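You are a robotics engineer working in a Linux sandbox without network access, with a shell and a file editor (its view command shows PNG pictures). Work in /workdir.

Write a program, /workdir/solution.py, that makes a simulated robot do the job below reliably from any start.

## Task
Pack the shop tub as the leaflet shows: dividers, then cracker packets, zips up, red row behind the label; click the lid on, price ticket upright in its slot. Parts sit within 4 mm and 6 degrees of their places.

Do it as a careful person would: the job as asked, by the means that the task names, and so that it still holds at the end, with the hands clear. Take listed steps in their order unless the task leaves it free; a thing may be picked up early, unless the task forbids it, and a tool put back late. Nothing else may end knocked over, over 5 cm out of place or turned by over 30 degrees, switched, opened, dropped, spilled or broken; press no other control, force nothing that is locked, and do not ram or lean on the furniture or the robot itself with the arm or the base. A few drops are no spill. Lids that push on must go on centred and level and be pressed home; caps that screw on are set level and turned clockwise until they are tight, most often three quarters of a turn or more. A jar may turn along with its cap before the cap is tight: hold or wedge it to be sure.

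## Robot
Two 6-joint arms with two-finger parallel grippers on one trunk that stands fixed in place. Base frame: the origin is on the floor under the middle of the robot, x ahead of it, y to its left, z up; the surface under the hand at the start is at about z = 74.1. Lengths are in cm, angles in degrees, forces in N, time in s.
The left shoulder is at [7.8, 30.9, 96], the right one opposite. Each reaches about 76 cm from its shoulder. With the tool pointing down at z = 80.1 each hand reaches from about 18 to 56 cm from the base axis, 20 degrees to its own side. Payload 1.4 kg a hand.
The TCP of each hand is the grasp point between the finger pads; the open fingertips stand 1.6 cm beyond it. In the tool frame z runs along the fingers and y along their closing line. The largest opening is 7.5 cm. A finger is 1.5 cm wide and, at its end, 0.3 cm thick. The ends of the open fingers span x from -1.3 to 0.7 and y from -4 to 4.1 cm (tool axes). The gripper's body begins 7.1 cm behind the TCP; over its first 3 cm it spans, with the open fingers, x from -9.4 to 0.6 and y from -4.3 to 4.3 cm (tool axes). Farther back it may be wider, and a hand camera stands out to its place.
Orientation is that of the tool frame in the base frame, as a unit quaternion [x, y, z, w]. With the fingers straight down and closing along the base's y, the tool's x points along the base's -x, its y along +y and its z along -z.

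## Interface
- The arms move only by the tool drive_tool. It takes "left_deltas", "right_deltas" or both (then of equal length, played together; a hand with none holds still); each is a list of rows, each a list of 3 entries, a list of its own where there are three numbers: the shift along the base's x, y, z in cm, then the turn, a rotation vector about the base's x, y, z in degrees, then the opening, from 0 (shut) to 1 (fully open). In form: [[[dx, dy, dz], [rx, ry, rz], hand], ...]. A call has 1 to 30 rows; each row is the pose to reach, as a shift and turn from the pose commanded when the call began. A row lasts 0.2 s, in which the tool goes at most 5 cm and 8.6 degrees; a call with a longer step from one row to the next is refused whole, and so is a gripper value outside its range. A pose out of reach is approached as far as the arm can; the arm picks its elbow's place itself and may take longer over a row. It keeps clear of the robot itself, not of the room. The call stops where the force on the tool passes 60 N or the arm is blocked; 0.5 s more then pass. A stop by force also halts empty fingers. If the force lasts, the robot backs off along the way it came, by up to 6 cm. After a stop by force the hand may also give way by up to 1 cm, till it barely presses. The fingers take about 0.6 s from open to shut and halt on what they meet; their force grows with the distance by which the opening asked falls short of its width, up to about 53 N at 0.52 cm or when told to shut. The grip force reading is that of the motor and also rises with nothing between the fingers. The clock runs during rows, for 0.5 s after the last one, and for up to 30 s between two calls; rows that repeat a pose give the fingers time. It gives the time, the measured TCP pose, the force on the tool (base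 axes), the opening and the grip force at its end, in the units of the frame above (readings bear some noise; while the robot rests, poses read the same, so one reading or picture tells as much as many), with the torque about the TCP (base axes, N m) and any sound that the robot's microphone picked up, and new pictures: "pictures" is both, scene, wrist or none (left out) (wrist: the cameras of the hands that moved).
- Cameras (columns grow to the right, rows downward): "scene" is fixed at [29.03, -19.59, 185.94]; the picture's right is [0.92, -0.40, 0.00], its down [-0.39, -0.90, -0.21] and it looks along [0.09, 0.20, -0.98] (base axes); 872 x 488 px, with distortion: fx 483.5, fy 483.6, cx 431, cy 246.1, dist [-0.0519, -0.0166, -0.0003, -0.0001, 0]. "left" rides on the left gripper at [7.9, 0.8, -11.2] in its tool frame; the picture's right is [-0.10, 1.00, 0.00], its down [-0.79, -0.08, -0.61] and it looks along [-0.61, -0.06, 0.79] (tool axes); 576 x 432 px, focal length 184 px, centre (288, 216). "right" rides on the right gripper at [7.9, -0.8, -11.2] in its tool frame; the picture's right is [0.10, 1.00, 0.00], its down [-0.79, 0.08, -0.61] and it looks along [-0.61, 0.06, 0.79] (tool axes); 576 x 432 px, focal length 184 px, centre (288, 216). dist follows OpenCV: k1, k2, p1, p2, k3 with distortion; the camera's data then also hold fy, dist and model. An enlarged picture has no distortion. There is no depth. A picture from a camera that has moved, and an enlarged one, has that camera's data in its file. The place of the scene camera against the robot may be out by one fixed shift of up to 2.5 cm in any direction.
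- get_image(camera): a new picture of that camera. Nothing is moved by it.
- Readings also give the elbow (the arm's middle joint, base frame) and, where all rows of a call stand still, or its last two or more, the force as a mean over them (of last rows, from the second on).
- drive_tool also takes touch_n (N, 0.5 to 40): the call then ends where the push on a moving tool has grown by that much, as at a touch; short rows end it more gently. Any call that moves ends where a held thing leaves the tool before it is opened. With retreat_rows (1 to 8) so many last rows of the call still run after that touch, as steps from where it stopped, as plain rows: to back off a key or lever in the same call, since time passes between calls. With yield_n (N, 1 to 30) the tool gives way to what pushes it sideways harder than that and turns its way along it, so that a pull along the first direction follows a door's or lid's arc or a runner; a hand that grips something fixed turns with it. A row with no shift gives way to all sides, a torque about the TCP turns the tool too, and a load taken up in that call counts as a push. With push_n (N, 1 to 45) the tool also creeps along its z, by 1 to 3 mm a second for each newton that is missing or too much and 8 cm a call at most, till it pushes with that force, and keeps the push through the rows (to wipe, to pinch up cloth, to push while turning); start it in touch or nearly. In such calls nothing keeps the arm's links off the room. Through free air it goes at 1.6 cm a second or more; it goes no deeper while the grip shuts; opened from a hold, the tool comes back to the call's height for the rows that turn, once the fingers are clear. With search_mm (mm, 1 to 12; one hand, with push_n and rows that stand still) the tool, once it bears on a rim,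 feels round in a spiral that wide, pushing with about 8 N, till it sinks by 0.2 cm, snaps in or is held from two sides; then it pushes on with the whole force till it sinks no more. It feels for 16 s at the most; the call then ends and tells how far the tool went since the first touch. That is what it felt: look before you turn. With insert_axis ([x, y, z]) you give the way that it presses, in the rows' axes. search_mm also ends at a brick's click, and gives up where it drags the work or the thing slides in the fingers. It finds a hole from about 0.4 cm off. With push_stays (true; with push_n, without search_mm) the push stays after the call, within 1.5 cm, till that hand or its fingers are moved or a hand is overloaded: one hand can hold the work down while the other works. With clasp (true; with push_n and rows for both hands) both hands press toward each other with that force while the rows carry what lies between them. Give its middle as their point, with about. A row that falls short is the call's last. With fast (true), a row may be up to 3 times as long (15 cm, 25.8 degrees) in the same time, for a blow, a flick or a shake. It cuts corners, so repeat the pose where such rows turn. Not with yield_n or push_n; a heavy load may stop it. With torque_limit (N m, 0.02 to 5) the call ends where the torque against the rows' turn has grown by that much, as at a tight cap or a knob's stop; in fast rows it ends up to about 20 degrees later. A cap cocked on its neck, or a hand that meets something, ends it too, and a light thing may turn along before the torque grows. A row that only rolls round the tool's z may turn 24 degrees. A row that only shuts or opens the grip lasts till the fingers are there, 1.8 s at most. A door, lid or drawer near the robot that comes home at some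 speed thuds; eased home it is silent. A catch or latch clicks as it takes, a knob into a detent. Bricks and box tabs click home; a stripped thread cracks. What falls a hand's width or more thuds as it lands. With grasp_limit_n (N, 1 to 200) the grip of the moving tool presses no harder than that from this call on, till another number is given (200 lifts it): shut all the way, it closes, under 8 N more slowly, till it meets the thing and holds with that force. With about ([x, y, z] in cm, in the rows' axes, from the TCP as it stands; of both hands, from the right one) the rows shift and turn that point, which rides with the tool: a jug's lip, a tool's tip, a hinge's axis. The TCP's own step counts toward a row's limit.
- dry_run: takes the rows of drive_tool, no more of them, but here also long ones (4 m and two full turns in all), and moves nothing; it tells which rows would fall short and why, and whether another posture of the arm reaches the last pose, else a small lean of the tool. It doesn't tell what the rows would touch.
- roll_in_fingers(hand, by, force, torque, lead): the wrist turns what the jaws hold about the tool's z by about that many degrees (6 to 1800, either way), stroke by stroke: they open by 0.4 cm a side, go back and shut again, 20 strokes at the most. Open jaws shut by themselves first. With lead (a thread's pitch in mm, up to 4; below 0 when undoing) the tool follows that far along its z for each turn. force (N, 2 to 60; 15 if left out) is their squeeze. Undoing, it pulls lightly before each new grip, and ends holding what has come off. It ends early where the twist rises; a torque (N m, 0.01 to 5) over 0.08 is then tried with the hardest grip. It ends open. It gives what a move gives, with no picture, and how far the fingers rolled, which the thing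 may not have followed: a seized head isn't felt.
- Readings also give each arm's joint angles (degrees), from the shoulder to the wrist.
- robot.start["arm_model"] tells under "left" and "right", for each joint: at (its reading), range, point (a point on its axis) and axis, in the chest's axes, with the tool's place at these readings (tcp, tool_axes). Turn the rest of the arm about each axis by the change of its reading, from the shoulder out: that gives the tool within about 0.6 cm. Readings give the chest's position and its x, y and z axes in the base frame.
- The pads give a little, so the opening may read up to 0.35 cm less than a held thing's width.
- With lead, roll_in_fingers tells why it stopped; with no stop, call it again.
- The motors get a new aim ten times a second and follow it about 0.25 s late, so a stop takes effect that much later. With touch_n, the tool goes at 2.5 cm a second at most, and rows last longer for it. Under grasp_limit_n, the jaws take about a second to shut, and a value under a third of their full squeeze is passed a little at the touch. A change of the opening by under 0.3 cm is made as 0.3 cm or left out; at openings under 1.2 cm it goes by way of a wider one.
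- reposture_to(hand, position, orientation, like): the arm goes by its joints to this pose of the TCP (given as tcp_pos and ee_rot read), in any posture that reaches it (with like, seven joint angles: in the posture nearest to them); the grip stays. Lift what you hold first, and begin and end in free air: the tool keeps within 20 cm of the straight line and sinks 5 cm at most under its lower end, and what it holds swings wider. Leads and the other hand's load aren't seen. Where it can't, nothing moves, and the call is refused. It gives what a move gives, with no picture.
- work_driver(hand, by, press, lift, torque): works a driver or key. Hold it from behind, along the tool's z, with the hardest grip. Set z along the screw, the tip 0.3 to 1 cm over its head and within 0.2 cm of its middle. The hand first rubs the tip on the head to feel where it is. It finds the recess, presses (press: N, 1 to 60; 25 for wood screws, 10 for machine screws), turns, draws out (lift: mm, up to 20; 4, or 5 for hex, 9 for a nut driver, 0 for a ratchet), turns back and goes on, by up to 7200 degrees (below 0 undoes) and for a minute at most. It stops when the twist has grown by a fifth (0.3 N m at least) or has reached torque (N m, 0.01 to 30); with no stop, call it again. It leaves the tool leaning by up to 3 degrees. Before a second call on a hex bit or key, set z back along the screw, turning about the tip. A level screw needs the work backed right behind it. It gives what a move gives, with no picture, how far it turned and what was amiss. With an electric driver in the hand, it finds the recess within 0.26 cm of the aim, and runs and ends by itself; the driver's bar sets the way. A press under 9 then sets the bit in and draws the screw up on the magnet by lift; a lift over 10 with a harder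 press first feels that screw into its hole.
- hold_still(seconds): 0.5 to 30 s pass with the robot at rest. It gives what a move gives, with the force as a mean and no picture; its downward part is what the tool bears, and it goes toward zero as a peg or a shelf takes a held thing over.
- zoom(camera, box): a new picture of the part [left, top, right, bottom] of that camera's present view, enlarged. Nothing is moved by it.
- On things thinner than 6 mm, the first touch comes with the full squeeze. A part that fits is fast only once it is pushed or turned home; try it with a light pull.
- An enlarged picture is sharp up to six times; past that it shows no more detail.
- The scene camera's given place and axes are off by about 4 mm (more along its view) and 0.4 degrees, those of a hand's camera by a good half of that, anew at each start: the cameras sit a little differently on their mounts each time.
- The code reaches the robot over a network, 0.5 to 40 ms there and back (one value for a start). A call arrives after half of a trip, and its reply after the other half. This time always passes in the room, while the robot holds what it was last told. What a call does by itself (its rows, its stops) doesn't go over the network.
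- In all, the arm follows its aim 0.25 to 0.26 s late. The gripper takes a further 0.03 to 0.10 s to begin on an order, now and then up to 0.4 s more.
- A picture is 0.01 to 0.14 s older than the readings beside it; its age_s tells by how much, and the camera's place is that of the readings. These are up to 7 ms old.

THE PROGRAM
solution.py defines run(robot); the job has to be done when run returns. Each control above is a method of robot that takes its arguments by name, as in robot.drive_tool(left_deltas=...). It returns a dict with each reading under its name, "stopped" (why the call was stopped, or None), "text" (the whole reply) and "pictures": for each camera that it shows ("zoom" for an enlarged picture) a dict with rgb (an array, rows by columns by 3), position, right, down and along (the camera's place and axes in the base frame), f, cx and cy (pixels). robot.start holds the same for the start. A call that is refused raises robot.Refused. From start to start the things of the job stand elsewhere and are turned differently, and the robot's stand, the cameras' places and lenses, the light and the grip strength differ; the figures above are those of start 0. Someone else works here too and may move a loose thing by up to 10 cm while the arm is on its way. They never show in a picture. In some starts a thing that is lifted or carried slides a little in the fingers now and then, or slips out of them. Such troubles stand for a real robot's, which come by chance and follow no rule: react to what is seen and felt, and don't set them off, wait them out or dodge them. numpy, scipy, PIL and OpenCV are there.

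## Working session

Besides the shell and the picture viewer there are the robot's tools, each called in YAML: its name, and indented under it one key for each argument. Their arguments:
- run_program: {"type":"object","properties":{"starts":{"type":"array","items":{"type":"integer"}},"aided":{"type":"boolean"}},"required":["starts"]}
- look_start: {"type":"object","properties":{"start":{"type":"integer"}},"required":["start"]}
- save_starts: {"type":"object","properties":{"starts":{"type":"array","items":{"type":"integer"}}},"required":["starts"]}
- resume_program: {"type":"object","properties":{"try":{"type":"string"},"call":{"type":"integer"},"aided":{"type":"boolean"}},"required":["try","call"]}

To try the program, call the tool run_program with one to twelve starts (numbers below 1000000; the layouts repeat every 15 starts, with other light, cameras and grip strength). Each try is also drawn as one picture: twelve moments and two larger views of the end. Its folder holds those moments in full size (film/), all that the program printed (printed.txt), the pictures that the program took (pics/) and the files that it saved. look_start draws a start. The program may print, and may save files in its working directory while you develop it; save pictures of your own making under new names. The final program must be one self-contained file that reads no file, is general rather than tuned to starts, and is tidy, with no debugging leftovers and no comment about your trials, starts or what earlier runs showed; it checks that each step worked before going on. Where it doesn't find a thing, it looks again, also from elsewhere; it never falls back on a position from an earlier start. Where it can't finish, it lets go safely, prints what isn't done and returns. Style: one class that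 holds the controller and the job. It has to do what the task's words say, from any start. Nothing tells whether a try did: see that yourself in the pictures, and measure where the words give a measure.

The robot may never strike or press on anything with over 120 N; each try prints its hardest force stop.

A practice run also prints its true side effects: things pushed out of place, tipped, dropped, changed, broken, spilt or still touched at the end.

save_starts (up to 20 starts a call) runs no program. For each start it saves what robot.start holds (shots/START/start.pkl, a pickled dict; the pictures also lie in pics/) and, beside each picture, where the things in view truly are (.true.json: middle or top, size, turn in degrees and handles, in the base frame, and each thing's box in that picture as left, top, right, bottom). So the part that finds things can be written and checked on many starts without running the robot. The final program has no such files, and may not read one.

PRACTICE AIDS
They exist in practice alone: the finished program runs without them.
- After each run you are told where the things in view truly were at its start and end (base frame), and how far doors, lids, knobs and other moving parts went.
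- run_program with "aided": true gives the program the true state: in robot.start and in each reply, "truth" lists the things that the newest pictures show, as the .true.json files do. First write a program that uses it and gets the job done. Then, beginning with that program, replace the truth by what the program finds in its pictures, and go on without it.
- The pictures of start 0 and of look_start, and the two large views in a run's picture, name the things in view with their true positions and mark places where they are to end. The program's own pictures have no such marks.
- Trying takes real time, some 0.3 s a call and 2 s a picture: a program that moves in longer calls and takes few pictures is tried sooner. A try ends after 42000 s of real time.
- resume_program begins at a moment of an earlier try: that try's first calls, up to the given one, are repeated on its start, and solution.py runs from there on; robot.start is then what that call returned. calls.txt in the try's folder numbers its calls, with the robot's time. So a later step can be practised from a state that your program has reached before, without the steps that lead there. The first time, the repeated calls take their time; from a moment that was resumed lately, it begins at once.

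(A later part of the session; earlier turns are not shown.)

```bash
cd /workdir; cat src/c_vision.py
```

```text
# ---------------------------------------------------------------- fitting models to pictures

def project(view, points):
    return view.focal * points[..., :2] / np.maximum(points[..., 2:], .5) + view.centre


def channels(rgb):
    return np.concatenate([rgb, rgb.min(-1, keepdims=True), rgb.max(-1, keepdims=True)], -1)


def hidden(points, eye, blocks):
    rays = eye - points
    rays[np.abs(rays) < 1e-6] = 1e-6
    enter = (blocks[None, :, :, 0] + .03 - points[:, None]) / rays[:, None]
    leave = (blocks[None, :, :, 1] - .03 - points[:, None]) / rays[:, None]
    near, far = np.minimum(enter, leave).max(2), np.maximum(enter, leave).min(2)
    return ((far > near) & (far > 0) & (near < 1)).any(1)


def showing(edges, blocks, pose):
    """The samples that their own thing does not hide; pose is the thing's in the camera's frame."""
    eye = inverse(pose)[:3, 3]
    rays = eye - edges[:, POINT]
    edges = edges[(rays * edges[:, FACE]).sum(1) * (rays * edges[:, OTHER]).sum(1) <= 0]
    return edges[~hidden(edges[:, POINT], eye, blocks)]


def bulge(edges, scale):
    """How many px a rounded or thin edge shows beside its middle line; blur widens the thinnest."""
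    return np.hypot(edges[:, RADIUS] * scale, .9 * (edges[:, RADIUS] > 0))


def outline(view, edges, pose):
    """Where samples lie in the picture, the way in which their tint rises, and their px per cm."""
    points = apply(pose, edges[:, POINT])
    spot = project(view, points)
    along, inward = ((project(view, points + .01 * way @ pose[:3, :3].T) - spot) * 100
                     for way in (edges[:, ALONG], -edges[:, FACE] - edges[:, OTHER]))
    stretch = np.linalg.norm(along, axis=-1) + 1e-9
    normal = along[..., ::-1] * (-1, 1) / stretch[..., None]
    normal *= np.where((inward * normal).sum(-1) < 0, -1, 1)[..., None]
    scale = view.focal / np.maximum(points[..., 2], .5)
    return spot - normal * bulge(edges, scale)[:, None], normal, scale, stretch


def visible(view, shape, pose):
    edges = showing(shape.edges, shape.inner, pose)
    spot, _, scale, stretch = outline(view, edges, pose)
    inside = ((spot > 4) & (spot < np.array(view.rgb.shape[1::-1]) - 5)).all(1)
    edges = edges[inside & (scale < view.focal / 2) & (stretch > .2 * scale)]
    for cover, blocks in view.covers:
        back = inverse(cover)
        edges = edges[~hidden(apply(back @ pose, edges[:, POINT]), back[:3, 3], blocks)]
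    return edges


def match(view, edges, pose, reach):
    """For each sample the best edge across it within reach px: its place, normal and quality."""
    spot, normal, scale, stretch = outline(view, edges, pose)
    across = np.arange(-reach - 6, reach + 6.1, .5)
    along = np.linspace(-.2, .2, 5) * stretch[:, None]
    grid = (spot[:, None, None] + across[:, None] * normal[:, None, None]
            + along[:, :, None, None] * (normal[:, ::-1] * (1, -1))[:, None, None])
    grid = grid.astype(np.float32).reshape(len(spot), -1, 2)
    strips = cv2.remap(view.rgb, grid[..., 0], grid[..., 1], cv2.INTER_LINEAR, borderMode=cv2.BORDER_REPLICATE)
    strips = channels(strips.reshape(len(spot), 5, len(across), 3).mean(1))
    profiles = np.einsum('noc,nmc->mno', strips, TINT_MIX[edges[:, TINT].astype(int)])
    answer = gaussian_filter1d(profiles, 2., order=1).max(0) * 5
    bars = edges[:, BAR] > 0
    if bars.any():
        smooth = gaussian_filter1d(profiles[0, bars], 2.)
        flank = np.round(np.clip(1.6 * edges[bars, BAR] * scale[bars], 3, 9) + 1).astype(int)[:, None]
        low, high = (np.take_along_axis(smooth, np.clip(np.arange(len(across)) + way * flank, 0, len(across) - 1), 1)
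                     for way in (-1, 1))
        answer[bars] = smooth - (low + high) / 2 - np.abs(high - low) / 4
    peak = (answer > np.roll(answer, 1, 1)) & (answer >= np.roll(answer, -1, 1)) & (np.abs(across) <= reach)
    merit = peak * np.maximum(answer, 0) ** .7 * np.exp(-.7 * (across / reach) ** 2)
    rows, best = np.arange(len(spot)), np.clip(merit.argmax(1), 1, len(across) - 2)
    before, top, after = (answer[rows, best + k] for k in (-1, 0, 1))
    offset = across[best] + .25 * np.clip((before - after) / np.minimum(before - 2 * top + after, -1e-6), -1, 1)
    quality = (merit[rows, best] > 0) * np.clip((top - 2) / 8, 0, 1) * edges[:, WEIGHT]
    return spot + offset[:, None] * normal, normal, quality


def linearise(view, edges, pose, spots, normal):
    """How far the spots lie from the samples in px, and how a twist of the pose changes that."""
    points = apply(pose, edges[:, POINT])
    scale = view.focal / np.maximum(points[:, 2], .5)
    slope = np.c_[normal, -(normal * points[:, :2]).sum(1) / points[:, 2]] * scale[:, None] @ pose[:3, :3]
    miss = ((spots - project(view, points)) * normal).sum(1) + bulge(edges, scale)
    return miss, np.c_[slope, np.cross(edges[:, POINT], slope)], scale


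def fit(view, shape, expected, spread, pose=None, reach=None):
    """Fits a model near its expected pose; score is the share of its visible edges that agree."""
    pose = expected if pose is None else pose
    prior = np.linalg.inv(spread + 1e-9 * np.eye(6))
    edges = visible(view, shape, pose)
    if reach is None and len(edges):
        _, slope, _ = linearise(view, edges, pose, *outline(view, edges, pose)[:2])
        reach = np.clip(2.5 * np.sqrt(((slope @ spread) * slope).sum(1).mean()), 4, 26)
    while len(edges) > 5:
        spots, normal, quality = match(view, edges, pose, round(reach))
        width = max(.5, reach / 3)
        for _ in range(5):
            miss, slope, scale = linearise(view, edges, pose, spots, normal)
            slack = np.maximum(width, edges[:, ROUGH] * scale / 2)
            noise = 6 * (width ** 2 + (6 * edges[:, ROUGH] ** 2 * scale) ** 2)
            weight = quality / (1 + (miss / slack) ** 2) ** 2 / noise
            information, pull = slope.T @ (slope * weight[:, None]), slope.T @ (weight * miss)
            step = np.linalg.solve(information + prior, pull - prior @ untwist(inverse(expected) @ pose))
            pose = pose @ twist(step)
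        if reach < 2.5:
            agreed = (quality * (np.abs(miss) < np.maximum(1.2, edges[:, ROUGH] * scale))).sum()
            away, shown = untwist(inverse(expected) @ pose), edges[:, WEIGHT].sum()
            return Record(pose=pose, information=information, pull=pull - information @ step, agreed=agreed,
                          shown=shown, score=agreed / shown, surprise=away @ prior @ away)
        reach *= .68
        edges = visible(view, shape, pose)
    return Record(pose=pose, information=np.zeros((6, 6)), pull=np.zeros(6), agreed=0, shown=0, score=0, surprise=0)


def direction_maps(view, tint, slack):
    """For 16 directions: how clearly the tint rises that way near each px, less mere clutter."""
    plane = cv2.GaussianBlur(channels(view.rgb) @ TINT_MIX[tint, 0], (0, 0), 1.)
    gx, gy = (cv2.Sobel(plane, cv2.CV_32F, *way, ksize=3) / 8 for way in ((1, 0), (0, 1)))
    strength = np.clip((np.hypot(gx, gy) - .8) / 3, 0, 1)
    angle = np.arctan2(gy, gx)
    disc = cv2.getStructuringElement(cv2.MORPH_ELLIPSE, (2 * slack + 1, 2 * slack + 1))
    maps = np.array([cv2.GaussianBlur(cv2.dilate(strength * (np.cos(angle - k * np.pi / 8) > .95), disc), (0, 0),
                                      slack / 2) for k in range(16)])
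    return maps - .7 * maps.mean(0)


def search(view, shape, poses, places, slack, count):
    """The likeliest of the poses (in the camera's frame) when moved to each of the places."""
    maps, found = {}, []
    size = np.array(view.rgb.shape[1::-1])
    for pose in poses:
        edges = showing(shape.edges, shape.inner, frame(pose[:3, :3], pose[:3, 3] + places.mean(0)))
        edges = edges[np.linspace(0, len(edges) - 1, min(len(edges), 130)).astype(int)]
        points = apply(pose, edges[:, POINT]) + places[:, None]
        spot = project(view, points)
        along, inward = (project(view, points + .01 * way @ pose[:3, :3].T) - spot
                         for way in (edges[:, ALONG], -edges[:, FACE] - edges[:, OTHER]))
        side = np.sign(inward[..., 1] * along[..., 0] - inward[..., 0] * along[..., 1])
        way = np.round(np.arctan2(side * along[..., 0], -side * along[..., 1]) * 8 / np.pi).astype(int) % 16
        inside = ((spot >= 0) & (spot < size - 1)).all(-1) & (points[..., 2] > 2)
        column, row = np.clip(spot + .5, 0, size - 1).astype(int).transpose(2, 0, 1)
        total = np.zeros(len(places))
        for tint in np.unique(edges[:, TINT]).astype(int):
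            if tint not in maps:
                maps[tint] = direction_maps(view, tint, slack)
            own = edges[:, TINT] == tint
            total += (maps[tint][way[:, own], row[:, own], column[:, own]] * inside[:, own]) @ edges[own, WEIGHT]
        total /= edges[:, WEIGHT].sum()
        found += [(total[k], frame(pose[:3, :3], pose[:3, 3] + places[k])) for k in np.argsort(-total)[:3 * count]]
    best = []
    for _, pose in sorted(found, key=lambda item: -item[0]):
        if all(np.linalg.norm(untwist(inverse(pose) @ other) / sigmas(1.8, 12)) > 1 for other in best):
            best.append(pose)
            if len(best) == count:
                break
    return best



# ---------------------------------------------------------------- making out a fallen part

def wrinkles(first, second):
    """Points on grey, patterned surfaces, from two views taken a little apart."""
    def blur(plane, size=2.5):
        return cv2.GaussianBlur(plane, (0, 0), size)

    one, two = (np.tanh((blur(plane, .7) - blur(plane)) / .06)
                for plane in (np.log(view.rgb.mean(2) + 10) for view in (first, second)))
    rows, columns = np.indices(one.shape)
    rays = np.dstack([(np.dstack([columns, rows]) - first.centre) / first.focal, np.ones(one.shape)])
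    rays = rays @ first.eye[:3, :3].T
    rays /= np.minimum(rays[..., 2:], -.1)
    levels, likeness = ORIGIN[2] - first.eye[2, 3] + np.arange(-1, 16, .2), []
    for level in levels:
        spots = project(second, apply(inverse(second.eye), first.eye[:3, 3] + rays * level))
        other = cv2.remap(two, spots.astype(np.float32), None, cv2.INTER_LINEAR)
        likeness.append(blur(one * other) / np.sqrt((blur(one ** 2) + .005) * (blur(other ** 2) + .005)))
    colour = blur(first.rgb, 1.)
    plain = blur(np.float32(np.ptp(colour, axis=2) < .22 * colour.max(2)), 1.5) > .85
    sure = (np.max(likeness, axis=0) > .85) & plain
    return first.eye[:3, 3] + rays[sure] * levels[np.argmax(likeness, axis=0)[sure], None]


def tinted(view, tint, points):
    """For each point, from 0 to 1, how much more of a tint the view shows there than round about."""
    near, wide = (cv2.GaussianBlur(channels(view.rgb) @ TINT_MIX[tint, 0], (0, 0), size) for size in (2, view.focal / 7))
    spots = project(view, apply(inverse(view.eye), points))
    return np.clip(map_coordinates(near - wide, spots.T[::-1], order=0) / 40, 0, 1)


def thinned(points):
    """One point for each small cube that holds several."""
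    _, cubes, counts = np.unique(points // .4, axis=0, return_inverse=True, return_counts=True)
    sums = np.zeros((len(counts), 3))
    np.add.at(sums, cubes.ravel(), points)
    return (sums / counts[:, None])[counts > 4]


def cells_of(space, points):
    return np.ravel_multi_index(((points - space.low) / space.step + .5).astype(int).T, space.size, 'clip').T


def rate_sheets(views, space, sheet, poses):
    """How well the views bear out a rectangle at each pose: by edges along its rim and points on its faces."""
    turns = Rotation.from_rotvec(poses[:, 3:]).as_matrix().transpose(0, 2, 1)
    rim, faces, halo = (poses[:, None, :3] + points @ turns for points in (sheet.rim, sheet.faces, 1.5 * sheet.rim))
    cells, inner = cells_of(space, rim), cells_of(space, faces)
    total = space.skin[inner].mean(1) - .5 * space.skin[cells_of(space, halo)].mean(1)
    total -= np.maximum(space.taken[inner].mean(1) - .25, 0) + np.maximum(ORIGIN[2] - .3 - rim[..., 2].min(1), 0)
    total += .12 * np.exp(-np.square(rim - sheet.last)[..., :2].mean((1, 2)) / 5)
    for view in views:
        spot = project(view, apply(inverse(view.eye), rim))
        sides = spot.reshape(len(spot), 4, -1, 2)
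        x, y = (sides[:, :, -1] - sides[:, :, 0]).T
        sense = np.sign(x[0] * y[1] - y[0] * x[1])
        way = np.round(np.arctan2(sense * x, -sense * y).T * 8 / np.pi).astype(int) % 16
        within = np.clip(spot, 0, np.array(view.rgb.shape[1::-1]) - 1)
        column, row = (within + .5).astype(int).transpose(2, 0, 1)
        shown = view.open[cells] & (within == spot).all(-1)
        total += np.where(shown, view.maps[way.repeat(sides.shape[2], 1), row, column], .08).mean(1) / len(views)
    return total


def scatter(rng, space, half, last):
    """Batches of poses in a space: on the table's top, under the last known pose, and anyhow."""
    size, far = (20000, 3), space.low + space.step * np.array(space.size)
    for batch in range(40):
        middles = rng.uniform(space.low + (3, 3, 0), far - 3, size)
        turns = Rotation.from_quat(rng.normal(size=(len(middles), 4)))
        if batch < 4:
            turns = Rotation.from_rotvec(rng.uniform(0, 2 * np.pi, size) * W)
            turns, middles[:, 2] = turns * Rotation.from_rotvec(batch % 2 * 90 * DEG * U), ORIGIN[2] + half[2 - batch % 2]
        elif batch < 8:
            turns = Rotation.from_rotvec(rng.normal(0, 12 * DEG, size)) * Rotation.from_matrix(last[:3, :3])
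            middles[:, :2] = rng.normal(last[:3, 3], 1.2, size)[:, :2]
        yield np.c_[middles, turns.as_rotvec()]


def sift(views, space, edges, last, count):
    """The likeliest poses of a flat thing that has fallen from the last known one, each both ways up."""
    rng, tint = np.random.default_rng(0), int(edges[0, TINT])
    points = edges[edges[:, TINT] == tint, POINT]
    half = np.ptp(points, axis=0) / 2
    thin, last = half.argmin(), last @ shift(*points.max(0) - half)
    corners = np.insert([(-1, -1), (1, -1), (1, 1), (-1, 1), (-1, -1)], thin, 0, axis=1) * half
    rim = np.vstack([np.linspace(start, end, 11)[1::2] for start, end in zip(corners, corners[1:])])
    face, depth = np.vstack([.75 * rim, .35 * rim[1::3]]), .8 * half * (np.arange(3) == thin)
    sheet = Record(rim=rim, faces=np.vstack([face + depth, face - depth]), last=apply(last, rim))
    for view in views:
        view.maps = direction_maps(view, tint, int(np.clip(.45 * view.focal / (view.eye[2, 3] - ORIGIN[2]), 2, 9)))
    pool = [poses[np.argsort(-rate_sheets(views, space, sheet, poses))[:100]]
            for poses in scatter(rng, space, half, last)]
    poses = np.vstack(pool)
    rates = rate_sheets(views, space, sheet, poses)
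    for stride in np.geomspace(.8, .15, 60):
        tried = poses + stride * sigmas(.65, 10) * rng.normal(size=poses.shape)
        gain = np.maximum(rate_sheets(views, space, sheet, tried) - rates, 0)
        poses[gain > 0], rates = tried[gain > 0], rates + gain
    best = []
    for pose in map(twist, poses[np.argsort(-rates)]):
        if len(best) < count and all(cdist(apply(pose, corners), apply(other, corners)).min(0).max() > 1.5
                                     for other in best):
            best.append(pose)
    return [pose @ turn(U, over) @ shift(*half - points.max(0)) for pose in best for over in (0, 180)]


def fit_skin(points, pose, spread, width):
    """Draws a packet's skin to the points near it; gives the pose, its spread and the points' number."""
    expected, prior = pose, np.linalg.inv(spread)
    for _ in range(4):
        local = apply(inverse(pose), points)
        heights = local @ SKIN.equations[:, :3].T + SKIN.equations[:, 3]
        miss, normal = heights.max(1), SKIN.equations[heights.argmax(1), :3]
        slope, near = np.c_[normal, np.cross(local, normal)], np.exp(-(miss / width) ** 2)
        information = slope.T @ (slope * near[:, None]) / (12 * width ** 2) + prior
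        pull = slope.T @ (near * miss) / (12 * width ** 2) - prior @ untwist(inverse(expected) @ pose)
        pose = pose @ twist(np.linalg.solve(information, pull))
    return pose, np.linalg.inv(information), near.sum()


def fit_all(views, points, shape, pose):
    """Fits a model to points on its skin and to views, the fullest first; a merit of 1 is a clear find."""
    def fullness(view):
        return np.linalg.det(np.cov(project(view, apply(inverse(view.eye) @ pose, shape.edges[:, POINT])).T))

    for size in (1., .7, .45, .3):
        spread, agreed, shown = np.diag(sigmas(.6 * size, 6 * size) ** 2), 0., 15. * len(views)
        pose, spread, covered = fit_skin(points, pose, spread, .2 + size / 3)
        for view in sorted(views, key=fullness, reverse=True):
            found = fit(view, shape, inverse(view.eye) @ pose, spread)
            pose, spread = view.eye @ found.pose, np.linalg.inv(np.linalg.inv(spread) + found.information)
            spread += np.diag(sigmas(.07, .25) ** 2)
            agreed, shown = agreed + found.agreed, shown + found.shown
    return Record(pose=pose, agreed=agreed, score=agreed / shown, covered=covered, merit=1.4 * agreed / shown + covered / 400)
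```

```bash
cd /workdir; cat src/d_core.py
```

```text
class Packer:
    """The filter, the arms' control and the job."""

    PLAY = np.array([.15, .15, .15, .25, .25, .25])

    def __init__(self, robot):
        self.robot = robot
        self.mean, self.covariance = np.zeros(0), np.zeros((0, 0))
        self.scale = self.unknown([.025])
        self.left, self.right = self.arms = [self.new_arm(name) for name in ('left', 'right')]
        self.read(robot.start)
        self.things, self.heard = [], ''
        self.prepare_job()

    # ------------------------------------------------------------ filter

    def unknown(self, sigma):
        slots = np.arange(len(sigma)) + len(self.mean)
        self.mean = np.r_[self.mean, np.zeros(len(sigma))]
        self.covariance = np.pad(self.covariance, (0, len(sigma)))
        self.covariance[slots, slots] = np.square(sigma)
        return slots

    def new_arm(self, name):
        start = self.robot.start
        data, camera = start['arm_model'][name], start['pictures'][name]
        chest = frame(np.array(start['chest axes']).T, start['chest position'])
        axes = np.array(data['axis'])[JOINTS] @ chest[:3, :3].T
        chain = Record(axes=axes / np.linalg.norm(axes, axis=1)[:, None], zero=np.array(data['at'])[JOINTS],
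                       points=apply(chest, np.array(data['point'])[JOINTS]),
                       tool=self.squared(chest @ frame(np.array(data['tool_axes']).T, data['tcp'])))
        hand = frame(from_quaternion(start[name + '_ee_rot']), start[name + '_tcp_pos'])
        eye = self.squared(frame(np.array([camera['right'], camera['down'], camera['along']]).T, camera['position']))
        limits = np.array(data['range'])[JOINTS] + (3, -3)
        limits[2, 0] = 30
        arm = Record(name=name, side=1 if name == 'left' else -1, chain=chain, limits=limits, joints=chain.zero,
                     mount=inverse(hand) @ eye, focal=camera['f'], size=np.array(camera['rgb'].shape[1::-1]),
                     offset=self.unknown([1, 1, 1, 3.5, 3.5, 3.5]), play=self.unknown(self.PLAY),
                     base=self.unknown([2.5, 2.5, 1.6] if name == 'left' else [0, 0, 1.6]),
                     seat=self.unknown(sigmas(.2, .25)), grip=1., parent=None)
        arm.slots = np.r_[arm.offset, arm.play, arm.base, arm.seat]
        return arm

    @staticmethod
    def squared(pose):
        left, _, right = np.linalg.svd(pose[:3, :3])
        return frame(left @ right, pose[:3, 3])

    def new_thing(self, name, shape, hull, repeats=(), enough=.6, **handling):
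        """hull is the box to keep clear of; repeats are the steps at which the thing looks the same."""
        thing = Record(name=name, shape=shape, hull=np.reshape(hull, (3, 2)), repeats=repeats, enough=enough,
                       parent=None, base=None, settled=True, fallen=False, stops=0,
                       slots=self.unknown([0.] * 6), **handling)
        self.things.append(thing)
        return thing

    def assume(self, thing, parent, base, sigma):
        """Starts a thing afresh at base in its parent's frame; no parent means on the table."""
        thing.parent, thing.base = parent, base
        self.mean[thing.slots] = self.covariance[thing.slots] = self.covariance[:, thing.slots] = 0
        self.loosen(thing, sigma)

    def assume_standing(self, thing, pose, length=5., angle=20.):
        base = shift(*pose[:2, 3]) @ turn(W, heading(pose))
        self.assume(thing, None, base, sigmas((length, length, .03), (.1, .1, angle)))

    def loosen(self, thing, sigma, about=np.eye(4)):
        """Adds to a thing's uncertainty, along and round the axes of a frame that is given in its own."""
        lever = np.kron(np.eye(2), about[:3, :3])
        lever[:3, 3:] = np.cross(about[:3, 3], about[:3, :3].T).T
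        self.covariance[np.ix_(thing.slots, thing.slots)] += lever * np.square(sigma) @ lever.T

    def pose(self, item, state=None):
        """The pose of a thing or a hand, or with None that of the table."""
        state = self.mean if state is None else state
        if item is None:
            return on_table()
        if not self.is_arm(item):
            return self.pose(item.parent, state) @ item.base @ twist(state[item.slots])
        pose = forward(item.chain, item.joints + state[item.offset] + state[item.play]) @ item.rest
        pose[:3, 3] = ORIGIN + (pose[:3, 3] + state[item.base] - ORIGIN) / (1 + state[self.scale[0]])
        return pose

    def is_arm(self, item):
        return item is self.left or item is self.right

    def eye(self, arm, state=None):
        state = self.mean if state is None else state
        mount = arm.mount @ twist(state[arm.seat])
        mount[:3, 3] /= 1 + state[self.scale[0]]
        return self.pose(arm, state) @ mount

    def seen_from(self, arm, thing, state=None):
        """A thing's pose in a camera's frame, and how its twist follows the filter's state."""
        state = self.mean if state is None else state
        slots, item = [*self.scale, *arm.slots], thing
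        while item is not None:
            slots, item = slots + list(item.slots), item.parent
        pose = inverse(self.eye(arm, state)) @ self.pose(thing, state)
        slope = np.zeros((6, len(state)))
        for slot in set(slots):
            nudged = state.copy()
            nudged[slot] += 1e-4
            slope[:, slot] = untwist(inverse(self.eye(arm, nudged) @ pose) @ self.pose(thing, nudged)) * 1e4
        return pose, slope

    def update(self, arm, thing, found):
        damp = np.linalg.inv(np.eye(6) + found.information * sigmas(.02, .06) ** 2)
        information, pull, state = damp @ found.information, damp @ found.pull, self.mean
        for _ in range(3):
            pose, slope = self.seen_from(arm, thing, state)
            cross = self.covariance @ slope.T
            gain = cross @ np.linalg.inv(np.eye(6) + information @ slope @ cross)
            away = untwist(inverse(found.pose) @ pose) + slope @ (self.mean - state)
            state = self.mean + gain @ (pull - information @ away)
        self.mean = state
        self.covariance -= gain @ information @ cross.T
        self.covariance = (self.covariance + self.covariance.T) / 2

    def read(self, reply):
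        """Takes in the readings. Moving joints forget their play; in a stretched arm it is wider and lasts longer."""
        for arm in self.arms:
            joints = np.array(reply[arm.name + '_joint angles'])[JOINTS]
            travel, stretch = np.abs(joints - arm.joints), np.clip((BENT - joints[2]) / 20, 0, 1)
            keep = np.exp(-(travel / 3 + np.linalg.norm(travel) / 30) / (1 + 20 * stretch))
            self.mean[arm.play] *= keep
            self.covariance[arm.play] *= keep[:, None]
            self.covariance[:, arm.play] *= keep
            play = self.PLAY * np.hypot(1, stretch * self.mean[arm.offset[3]])
            self.covariance[arm.play, arm.play] += (1 - keep ** 2) * play ** 2
            self.covariance[arm.offset, arm.offset] += .03 ** 2 * np.linalg.norm(travel) / 30
            arm.joints, arm.width = joints, reply[arm.name + '_grip_width']
            arm.force = np.array(reply[arm.name + '_wrist_force'])
            arm.reading = frame(from_quaternion(reply[arm.name + '_ee_rot']), reply[arm.name + '_tcp_pos'])
            arm.rest = inverse(forward(arm.chain, joints)) @ arm.reading

    # ------------------------------------------------------------ looking

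    def photograph(self, arm, points=None, margin=1.5):
        """A picture enlarged to show the points, or else the whole view."""
        half, middle = arm.size / 2, arm.size / 2
        if points is not None:
            points = apply(inverse(self.eye(arm)), points)
            spots = np.clip(project(Record(focal=arm.focal, centre=half), points), 0, arm.size)
            reach = np.ptp(spots, axis=0) / 2 + margin * arm.focal / max(np.median(points[:, 2]), 5)
            half = np.ceil(np.clip((reach / half).max(), 1 / 6, 1) * half / (4, 3) - 1e-6) * (4, 3)
            middle = np.clip((spots.min(0) + spots.max(0)) // 2, half, arm.size - half)
        reply = self.robot.zoom(camera=arm.name, box=[int(k) for k in (*(middle - half), *(middle + half))])
        picture = reply['pictures']['zoom']
        return Record(arm=arm, rgb=np.asarray(picture['rgb'], np.float32), focal=picture['f'], covers=[],
                      centre=np.array([picture['cx'], picture['cy']]) - .5)

    def whole(self, thing):
        """A thing's model together with the parts that are settled in it."""
        parts = [part for part in self.things if part.parent is thing and part.settled]
        return joined(thing.shape, *(placed(part.shape, part.base) for part in parts)) if parts else thing.shape

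    def extent(self, *things):
        return np.vstack([apply(self.pose(thing), self.whole(thing).edges[:, POINT]) for thing in things])

    def cover(self, view, thing):
        back = inverse(self.eye(view.arm))
        others = [(other, other.shape) for other in self.things if other.base is not None and other is not thing
                  and not (other.parent is thing and other.settled)]
        others += [(arm, hand_model(arm.width)) for arm in self.arms]
        view.covers = [(back @ self.pose(item), shape.blocks) for item, shape in others]

    def measure(self, view, thing, starts=(None,), reach=None):
        expected, slope = self.seen_from(view.arm, thing)
        spread, shape = slope @ self.covariance @ slope.T, self.whole(thing)
        self.cover(view, thing)
        return max((fit(view, shape, expected, spread, start, reach) for start in starts),
                   key=lambda found: found.agreed * found.score * (1 - .15 * (found.surprise > 50)))

    def jolt(self, thing):
        """Allows for a slip of a thing in the fingers, or for a nudge where it stands."""
        if self.is_arm(thing.parent):
            self.loosen(thing, sigmas((.5, .05, .5), (1 + 5 * thing.fallen, 6, 1)), thing.grasp)
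        elif thing.parent is None and not thing.fallen:
            self.loosen(thing, sigmas((.4, .4, 0), (0, 0, 2.5)))
        else:
            self.loosen(thing, sigmas(.3, 3))

    def track(self, view, thing):
        """Corrects the filter by a thing that the picture shows about where it is expected."""
        found = self.measure(view, thing)
        before = self.covariance.copy()
        if found.score < .95:
            self.jolt(thing)
            expected, slope = self.seen_from(view.arm, thing)
            draws = np.random.default_rng(0).multivariate_normal(ZERO.repeat(2), slope @ self.covariance @ slope.T, 8)
            starts = [None] + [expected @ twist(1.2 * draw) for draw in draws]
            if thing.repeats and found.score < .8:
                pose = self.pose(thing)
                starts += self.guesses(view, thing, pose[:2, 3], (8, 8), heading(pose) + np.arange(-9, 10, 3))[0][:5]
            elif self.is_arm(thing.parent):
                pivot = thing.grasp
                starts += [expected @ pivot @ turn(V, angle) @ inverse(pivot) for angle in range(-27, 28, 6)]
            moved = self.measure(view, thing, starts)
            if moved.agreed > 1.12 * found.agreed + 2 and moved.score > found.score or found.surprise > 50:
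                found = moved
            else:
                self.covariance = before.copy()
        if found.score < thing.enough or found.surprise > 50 or found.agreed < 6:
            self.covariance = before
            return False
        self.update(view.arm, thing, found)
        return True

    def guesses(self, view, thing, middle, extent, yaws):
        """Likely poses, in the camera's frame, of a thing within extent of middle, and their error in px."""
        eye = self.eye(view.arm)
        grid = np.mgrid[-extent[0]:extent[0] + .1:.8, -extent[1]:extent[1] + .1:.8, 0:1].reshape(3, -1).T
        centre = inverse(eye) @ on_table(*middle)
        slack = int(np.clip(.6 * view.focal / np.linalg.norm(centre[:3, 3]), 2, 9))
        poses = [centre @ turn(W, yaw) for yaw in yaws]
        return search(view, self.whole(thing), poses, grid @ eye[:3, :3], slack, 10), 2.2 * slack

    def candidate(self, view, thing, middle, extent, yaws):
        """The best fit of a thing that stands within extent of middle, and its pose; changes nothing."""
        eye, (starts, reach) = self.eye(view.arm), self.guesses(view, thing, middle, extent, yaws)
        before, fits = (self.mean.copy(), self.covariance.copy(), thing.parent, thing.base), []
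        for _ in range(4):
            for start in starts:
                self.assume_standing(thing, eye @ start, 8., 25.)
                fits.append(self.measure(view, thing, reach=reach))
            best = np.argmax([found.agreed * found.score * (found.surprise < 40) for found in fits])
            if best < len(fits) - len(starts):
                break
            starts = [fits[best].pose @ shift(way * u, way * v) for u, v in thing.repeats for way in (-1, 1)]
        self.mean, self.covariance, thing.parent, thing.base = before
        return fits[best], eye @ fits[best].pose

    def make_out(self, views, part, middle, extent):
        """The fit of a part that lies anyhow within extent of middle, from pairs of views."""
        if not views:
            return Record(pose=np.eye(4), merit=0)
        grid = np.mgrid[0:2 * extent + 6:.5, 0:2 * extent + 6:.5, 0:19:.5]
        space = Record(low=np.r_[middle[:2] - extent - 3, ORIGIN[2] + .1], step=.5, size=grid.shape[1:])
        grid, points = grid.reshape(3, -1).T + space.low, np.zeros((0, 3))
        space.taken = self.room(grid, part, self.tub, self.tray, self.rack, exact=True) < .3
        if part.wrinkled:
            points = thinned(np.vstack([wrinkles(*pair) for pair in zip(views[::2], views[1::2])]))
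            points = points[(self.room(points, part, exact=True) > .4) & (points[:, 2] > ORIGIN[2] + .8)
                            & (np.abs(points - middle)[:, :2].max(1) < extent + 2)]
            counts = np.bincount(cells_of(space, points), minlength=len(grid)).reshape(space.size)
            space.skin = np.minimum(gaussian_filter(counts * 1., .9) * 2, 1).ravel()
        else:
            space.skin = np.mean([tinted(view, int(part.shape.edges[0, TINT]), grid) for view in views], 0) ** 2 * .7
        for view in views[::2]:
            view.open = ~np.any([hidden(apply(inverse(view.eye @ cover), grid), inverse(cover)[:3, 3], blocks)
                                 for cover, blocks in view.covers], axis=0)
        starts = sift(views[::2], space, part.shape.edges, part.source, 14)
        fits = [fit_all(views, points, part.shape, start) for start in starts]
        core = (box_points(part.hull) + part.hull.mean(1)) / 2
        for found in fits:
            free = space.taken[cells_of(space, apply(found.pose, core))].mean() < .5
            found.merit = (found.merit + .06 * found.pose[2, 2]) * free
        self.fits = fits
        return max(fits, key=lambda found: found.merit)

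    def find(self, arm, thing, middle, extent, yaws):
        """Searches the camera's view for a standing thing, then an enlargement of the likeliest place."""
        corners = np.array([(x, y, z) for x in (-1, 1) for y in (-1, 1) for z in (0, 1)])
        view = self.photograph(arm, apply(on_table(*middle), corners * (*extent, 9)), 5.)
        _, pose = self.candidate(view, thing, middle, extent, yaws)
        view = self.photograph(arm, apply(pose, self.whole(thing).edges[:, POINT]), 4.)
        found, pose = self.candidate(view, thing, pose[:2, 3], (4.8, 4.8), heading(pose) + np.arange(-16, 17, 4))
        if found.score < thing.enough or found.agreed < 20 or found.surprise > 40:
            return False
        expected, slope = self.seen_from(arm, thing)
        away = untwist(inverse(expected) @ found.pose)[:2]
        if away @ np.linalg.solve(slope[:2] @ self.covariance @ slope[:2].T, away) > 12:
            self.assume_standing(thing, pose, 8., 25.)
        self.update(arm, thing, found)
        return True

    # ------------------------------------------------------------ moving

    def joints_for(self, arm, target, near=None):
        """The joint readings that truly bring the hand to target, or None if it is out of reach."""
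        error = self.mean[arm.offset] + self.mean[arm.play]
        position = ORIGIN + (target[:3, 3] - ORIGIN) * (1 + self.mean[self.scale[0]]) - self.mean[arm.base]
        if near is None:
            bearing = self.bearing(arm, position)
            spin = np.clip((heading(target @ turn(V, 180)) - bearing + 180) % 360 - 180, -110, 110)
            near = np.array([-arm.side * bearing, 45, 75, 45, 90, arm.side * spin])
        joints, miss = solve_joints(arm.chain, frame(target[:3, :3], position) @ inverse(arm.rest), near + error,
                                    arm.limits + error[:, None])
        return joints - error if miss < .03 else None

    def reaches(self, arm, *targets):
        return all(self.joints_for(arm, target) is not None for target in targets)

    def drive(self, arm, path, grip=None, **options):
        """Plays joint readings as rows; returns why the call was stopped, if it was."""
        arm.grip = arm.grip if grip is None else float(np.clip(grip, 0, 1))
        poses = [forward(arm.chain, joints) @ arm.rest for joints in path]
        for first in range(0, len(poses), 18):
            rows, last = [], arm.reading
            for pose in poses[first:first + 18]:
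                step = untwist(inverse(last) @ pose)
                count = int(np.ceil(max(np.linalg.norm(step[:3]) / 4.8, np.linalg.norm(step[3:]) / DEG / 8.2, .5)))
                for between in (blend(last, pose, (k + 1) / count) for k in range(count)):
                    spin = turn_vector(between[:3, :3] @ arm.reading[:3, :3].T) / DEG
                    rows.append([(between[:3, 3] - arm.reading[:3, 3]).tolist(), spin.tolist(), arm.grip])
                last = pose
            reply = self.robot.drive_tool(**{arm.name + '_deltas': rows[:30]}, pictures='none', **options)
            self.read(reply)
            self.heard += reply.get('heard') or ''
            if 'left the tool' in (reply['stopped'] or ''):
                raise Slipped('a thing slipped out of the %s hand' % arm.name)
            if reply['stopped']:
                return reply['stopped']
        return None

    def glide(self, arm, *targets, pace=2.5, wait=0, **options):
        """Moves the hand along straight lines after wait rows; pace is in cm a row."""
        path, joints, last = [arm.joints] * wait, arm.joints, self.pose(arm)
        for target in targets:
            step = untwist(inverse(last) @ target)
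            count = int(np.ceil(max(np.linalg.norm(step[:3]), np.linalg.norm(step[3:]) / DEG / 2.4, .01) / pace))
            for k in range(count):
                joints = self.joints_for(arm, blend(last, target, (k + 1) / count), joints)
                if joints is None:
                    raise Setback('a place is out of the %s arm\'s reach' % arm.name)
                path.append(joints)
            last = target
        return self.drive(arm, path, **options)

    def carried(self, arm):
        return next((thing for thing in self.things if thing.parent is arm), None)

    def probes(self, arm, opening):
        """Points on the outside of a hand, its camera and its load, in the tool's frame."""
        points = [hand_points(opening)]
        load = self.carried(arm)
        if load is not None:
            points.append(apply(self.in_hand(load), box_points(load.hull)))
        return np.vstack(points)

    def in_hand(self, thing):
        return thing.base @ twist(self.mean[thing.slots])

    def room(self, points, *ignore, exact=False):
        """How far each of the points stays from the things on the table: from their hulls, unless exact."""
        least = np.full(len(points), np.inf)
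        for thing in self.things:
            if not self.is_arm(thing.parent) and not any(thing is other for other in ignore):
                local = apply(inverse(self.pose(thing)), points)
                for box in thing.shape.solids if exact else [thing.hull]:
                    least = np.minimum(least, np.maximum(box[:, 0] - local, local - box[:, 1]).max(1))
        return least

    def headroom(self, points, *ignore):
        return np.minimum(self.room(points, *ignore), points[:, 2] - ORIGIN[2]).min()

    def pose_at(self, arm, joints):
        now, arm.joints = arm.joints, joints
        pose, arm.joints = self.pose(arm), now
        return pose

    def raised(self, arm, pose, rise):
        """Joints for a pose lifted by rise, with the fingers leant outward as far as the reach asks."""
        across = np.cross(W, self.outward(arm, pose))
        for lean in range(0, 41, 5):
            joints = self.joints_for(arm, frame(rotation(-across * lean * DEG) @ pose[:3, :3], pose[:3, 3] + rise * W))
            if joints is not None:
                return joints
        return None

    def travel(self, arm, target, opening=None):
        """Moves the hand through free air by its joints, in as low an arch as clears everything."""
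        goal, start = self.joints_for(arm, target), self.pose(arm)
        if goal is None:
            raise Setback('a place is out of the %s arm\'s reach' % arm.name)
        probes, best = self.probes(arm, max(arm.width, opening or 0)), None
        ends = min(self.headroom(apply(pose, probes)) for pose in (start, target))
        for rise in (0, 2, 4, 7, 10):
            stops = [self.raised(arm, pose, rise) for pose in (start, target)] if rise else []
            path = [arm.joints]
            for stop in [joints for joints in stops if joints is not None] + [goal]:
                count = 1 + int(np.abs(stop - path[-1]).max() / 4)
                path += list(np.linspace(path[-1], stop, count + 1)[1:])
            middle = path[len(path) // 4:-(len(path) // 4) or None]
            room = min(self.headroom(apply(self.pose_at(arm, joints), probes)) - needed
                       for part, needed in ((path, min(ends - .2, 1.5)), (middle, min(ends + .5, 1.5)))
                       for joints in part)
            if best is None or room > best[0] + .05:
                best = room, path
            if room >= 0:
                break
        path = best[1]
        path = path[1:-1] + [(path[-2] + 3 * goal) / 4, goal]
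        if self.drive(arm, path, None if opening is None else opening / OPEN):
            raise Setback('the %s arm was stopped on its way' % arm.name)

    def above(self, arm, pose, rise):
        """The pose lifted by rise, or by as much of it as the arm reaches."""
        for part in (1, .8, .6, .4, .2):
            joints = self.raised(arm, pose, rise * part)
            if joints is not None:
                return self.pose_at(arm, joints)
        return pose

    def lift(self, arm, straight, rise):
        """Takes the hand up by rise, of which the first part is straight up."""
        pose = self.pose(arm)
        steps = [shift(z=height) @ pose for height in range(1, straight + 1)]
        self.glide(arm, *[step for step in steps if self.reaches(arm, step)][-1:], self.above(arm, pose, rise), pace=1.6)

    def press(self, arm, force, rows=8):
        self.drive(arm, [arm.joints] * rows, push_n=force, insert_axis=[0, 0, -1])

    def relax(self, arm):
        """Eases off a press, by which the soft joints have been bent."""
        for _ in range(4):
            if arm.force[2] > 7:
                self.glide(arm, shift(z=(arm.force[2] - 3) / 25) @ self.pose(arm), pace=.6)

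    def set_grip(self, arm, opening, **options):
        """Opens or shuts the fingers to so many cm."""
        self.drive(arm, [arm.joints] * 2, opening / OPEN, **options)

    def vantage(self, arm, point, yaw, pitch, roll, distance, ahead=10.):
        """The hand's pose that shows a point so many degrees ahead of the fingers' direction."""
        pose = tool(yaw, pitch, roll)
        ray = pose[:3, :3] @ (-np.sin(ahead * DEG), 0, np.cos(ahead * DEG))
        return shift(*(point - distance * ray - pose[:3, :3] @ arm.mount[:3, 3])) @ pose

    def lookout(self, arm, poses):
        """Takes a camera to the first of the poses that is high enough, if possible with the elbow well bent."""
        poses = [pose for pose in poses if self.height(pose) > 16 and self.reaches(arm, pose)]
        if poses:
            pose = max(poses, key=lambda pose: min(self.joints_for(arm, pose)[2], BENT))
            self.travel(arm, pose, None if self.carried(arm) else OPEN)
        return bool(poses)

    def bearing(self, arm, point):
        way = point - arm.chain.points[0]
        return np.arctan2(way[1], way[0]) / DEG

    def outward(self, arm, pose):
        return turn(W, self.bearing(arm, pose[:3, 3]))[:3, 0]

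    def height(self, pose):
        return pose[2, 3] - ORIGIN[2]
```

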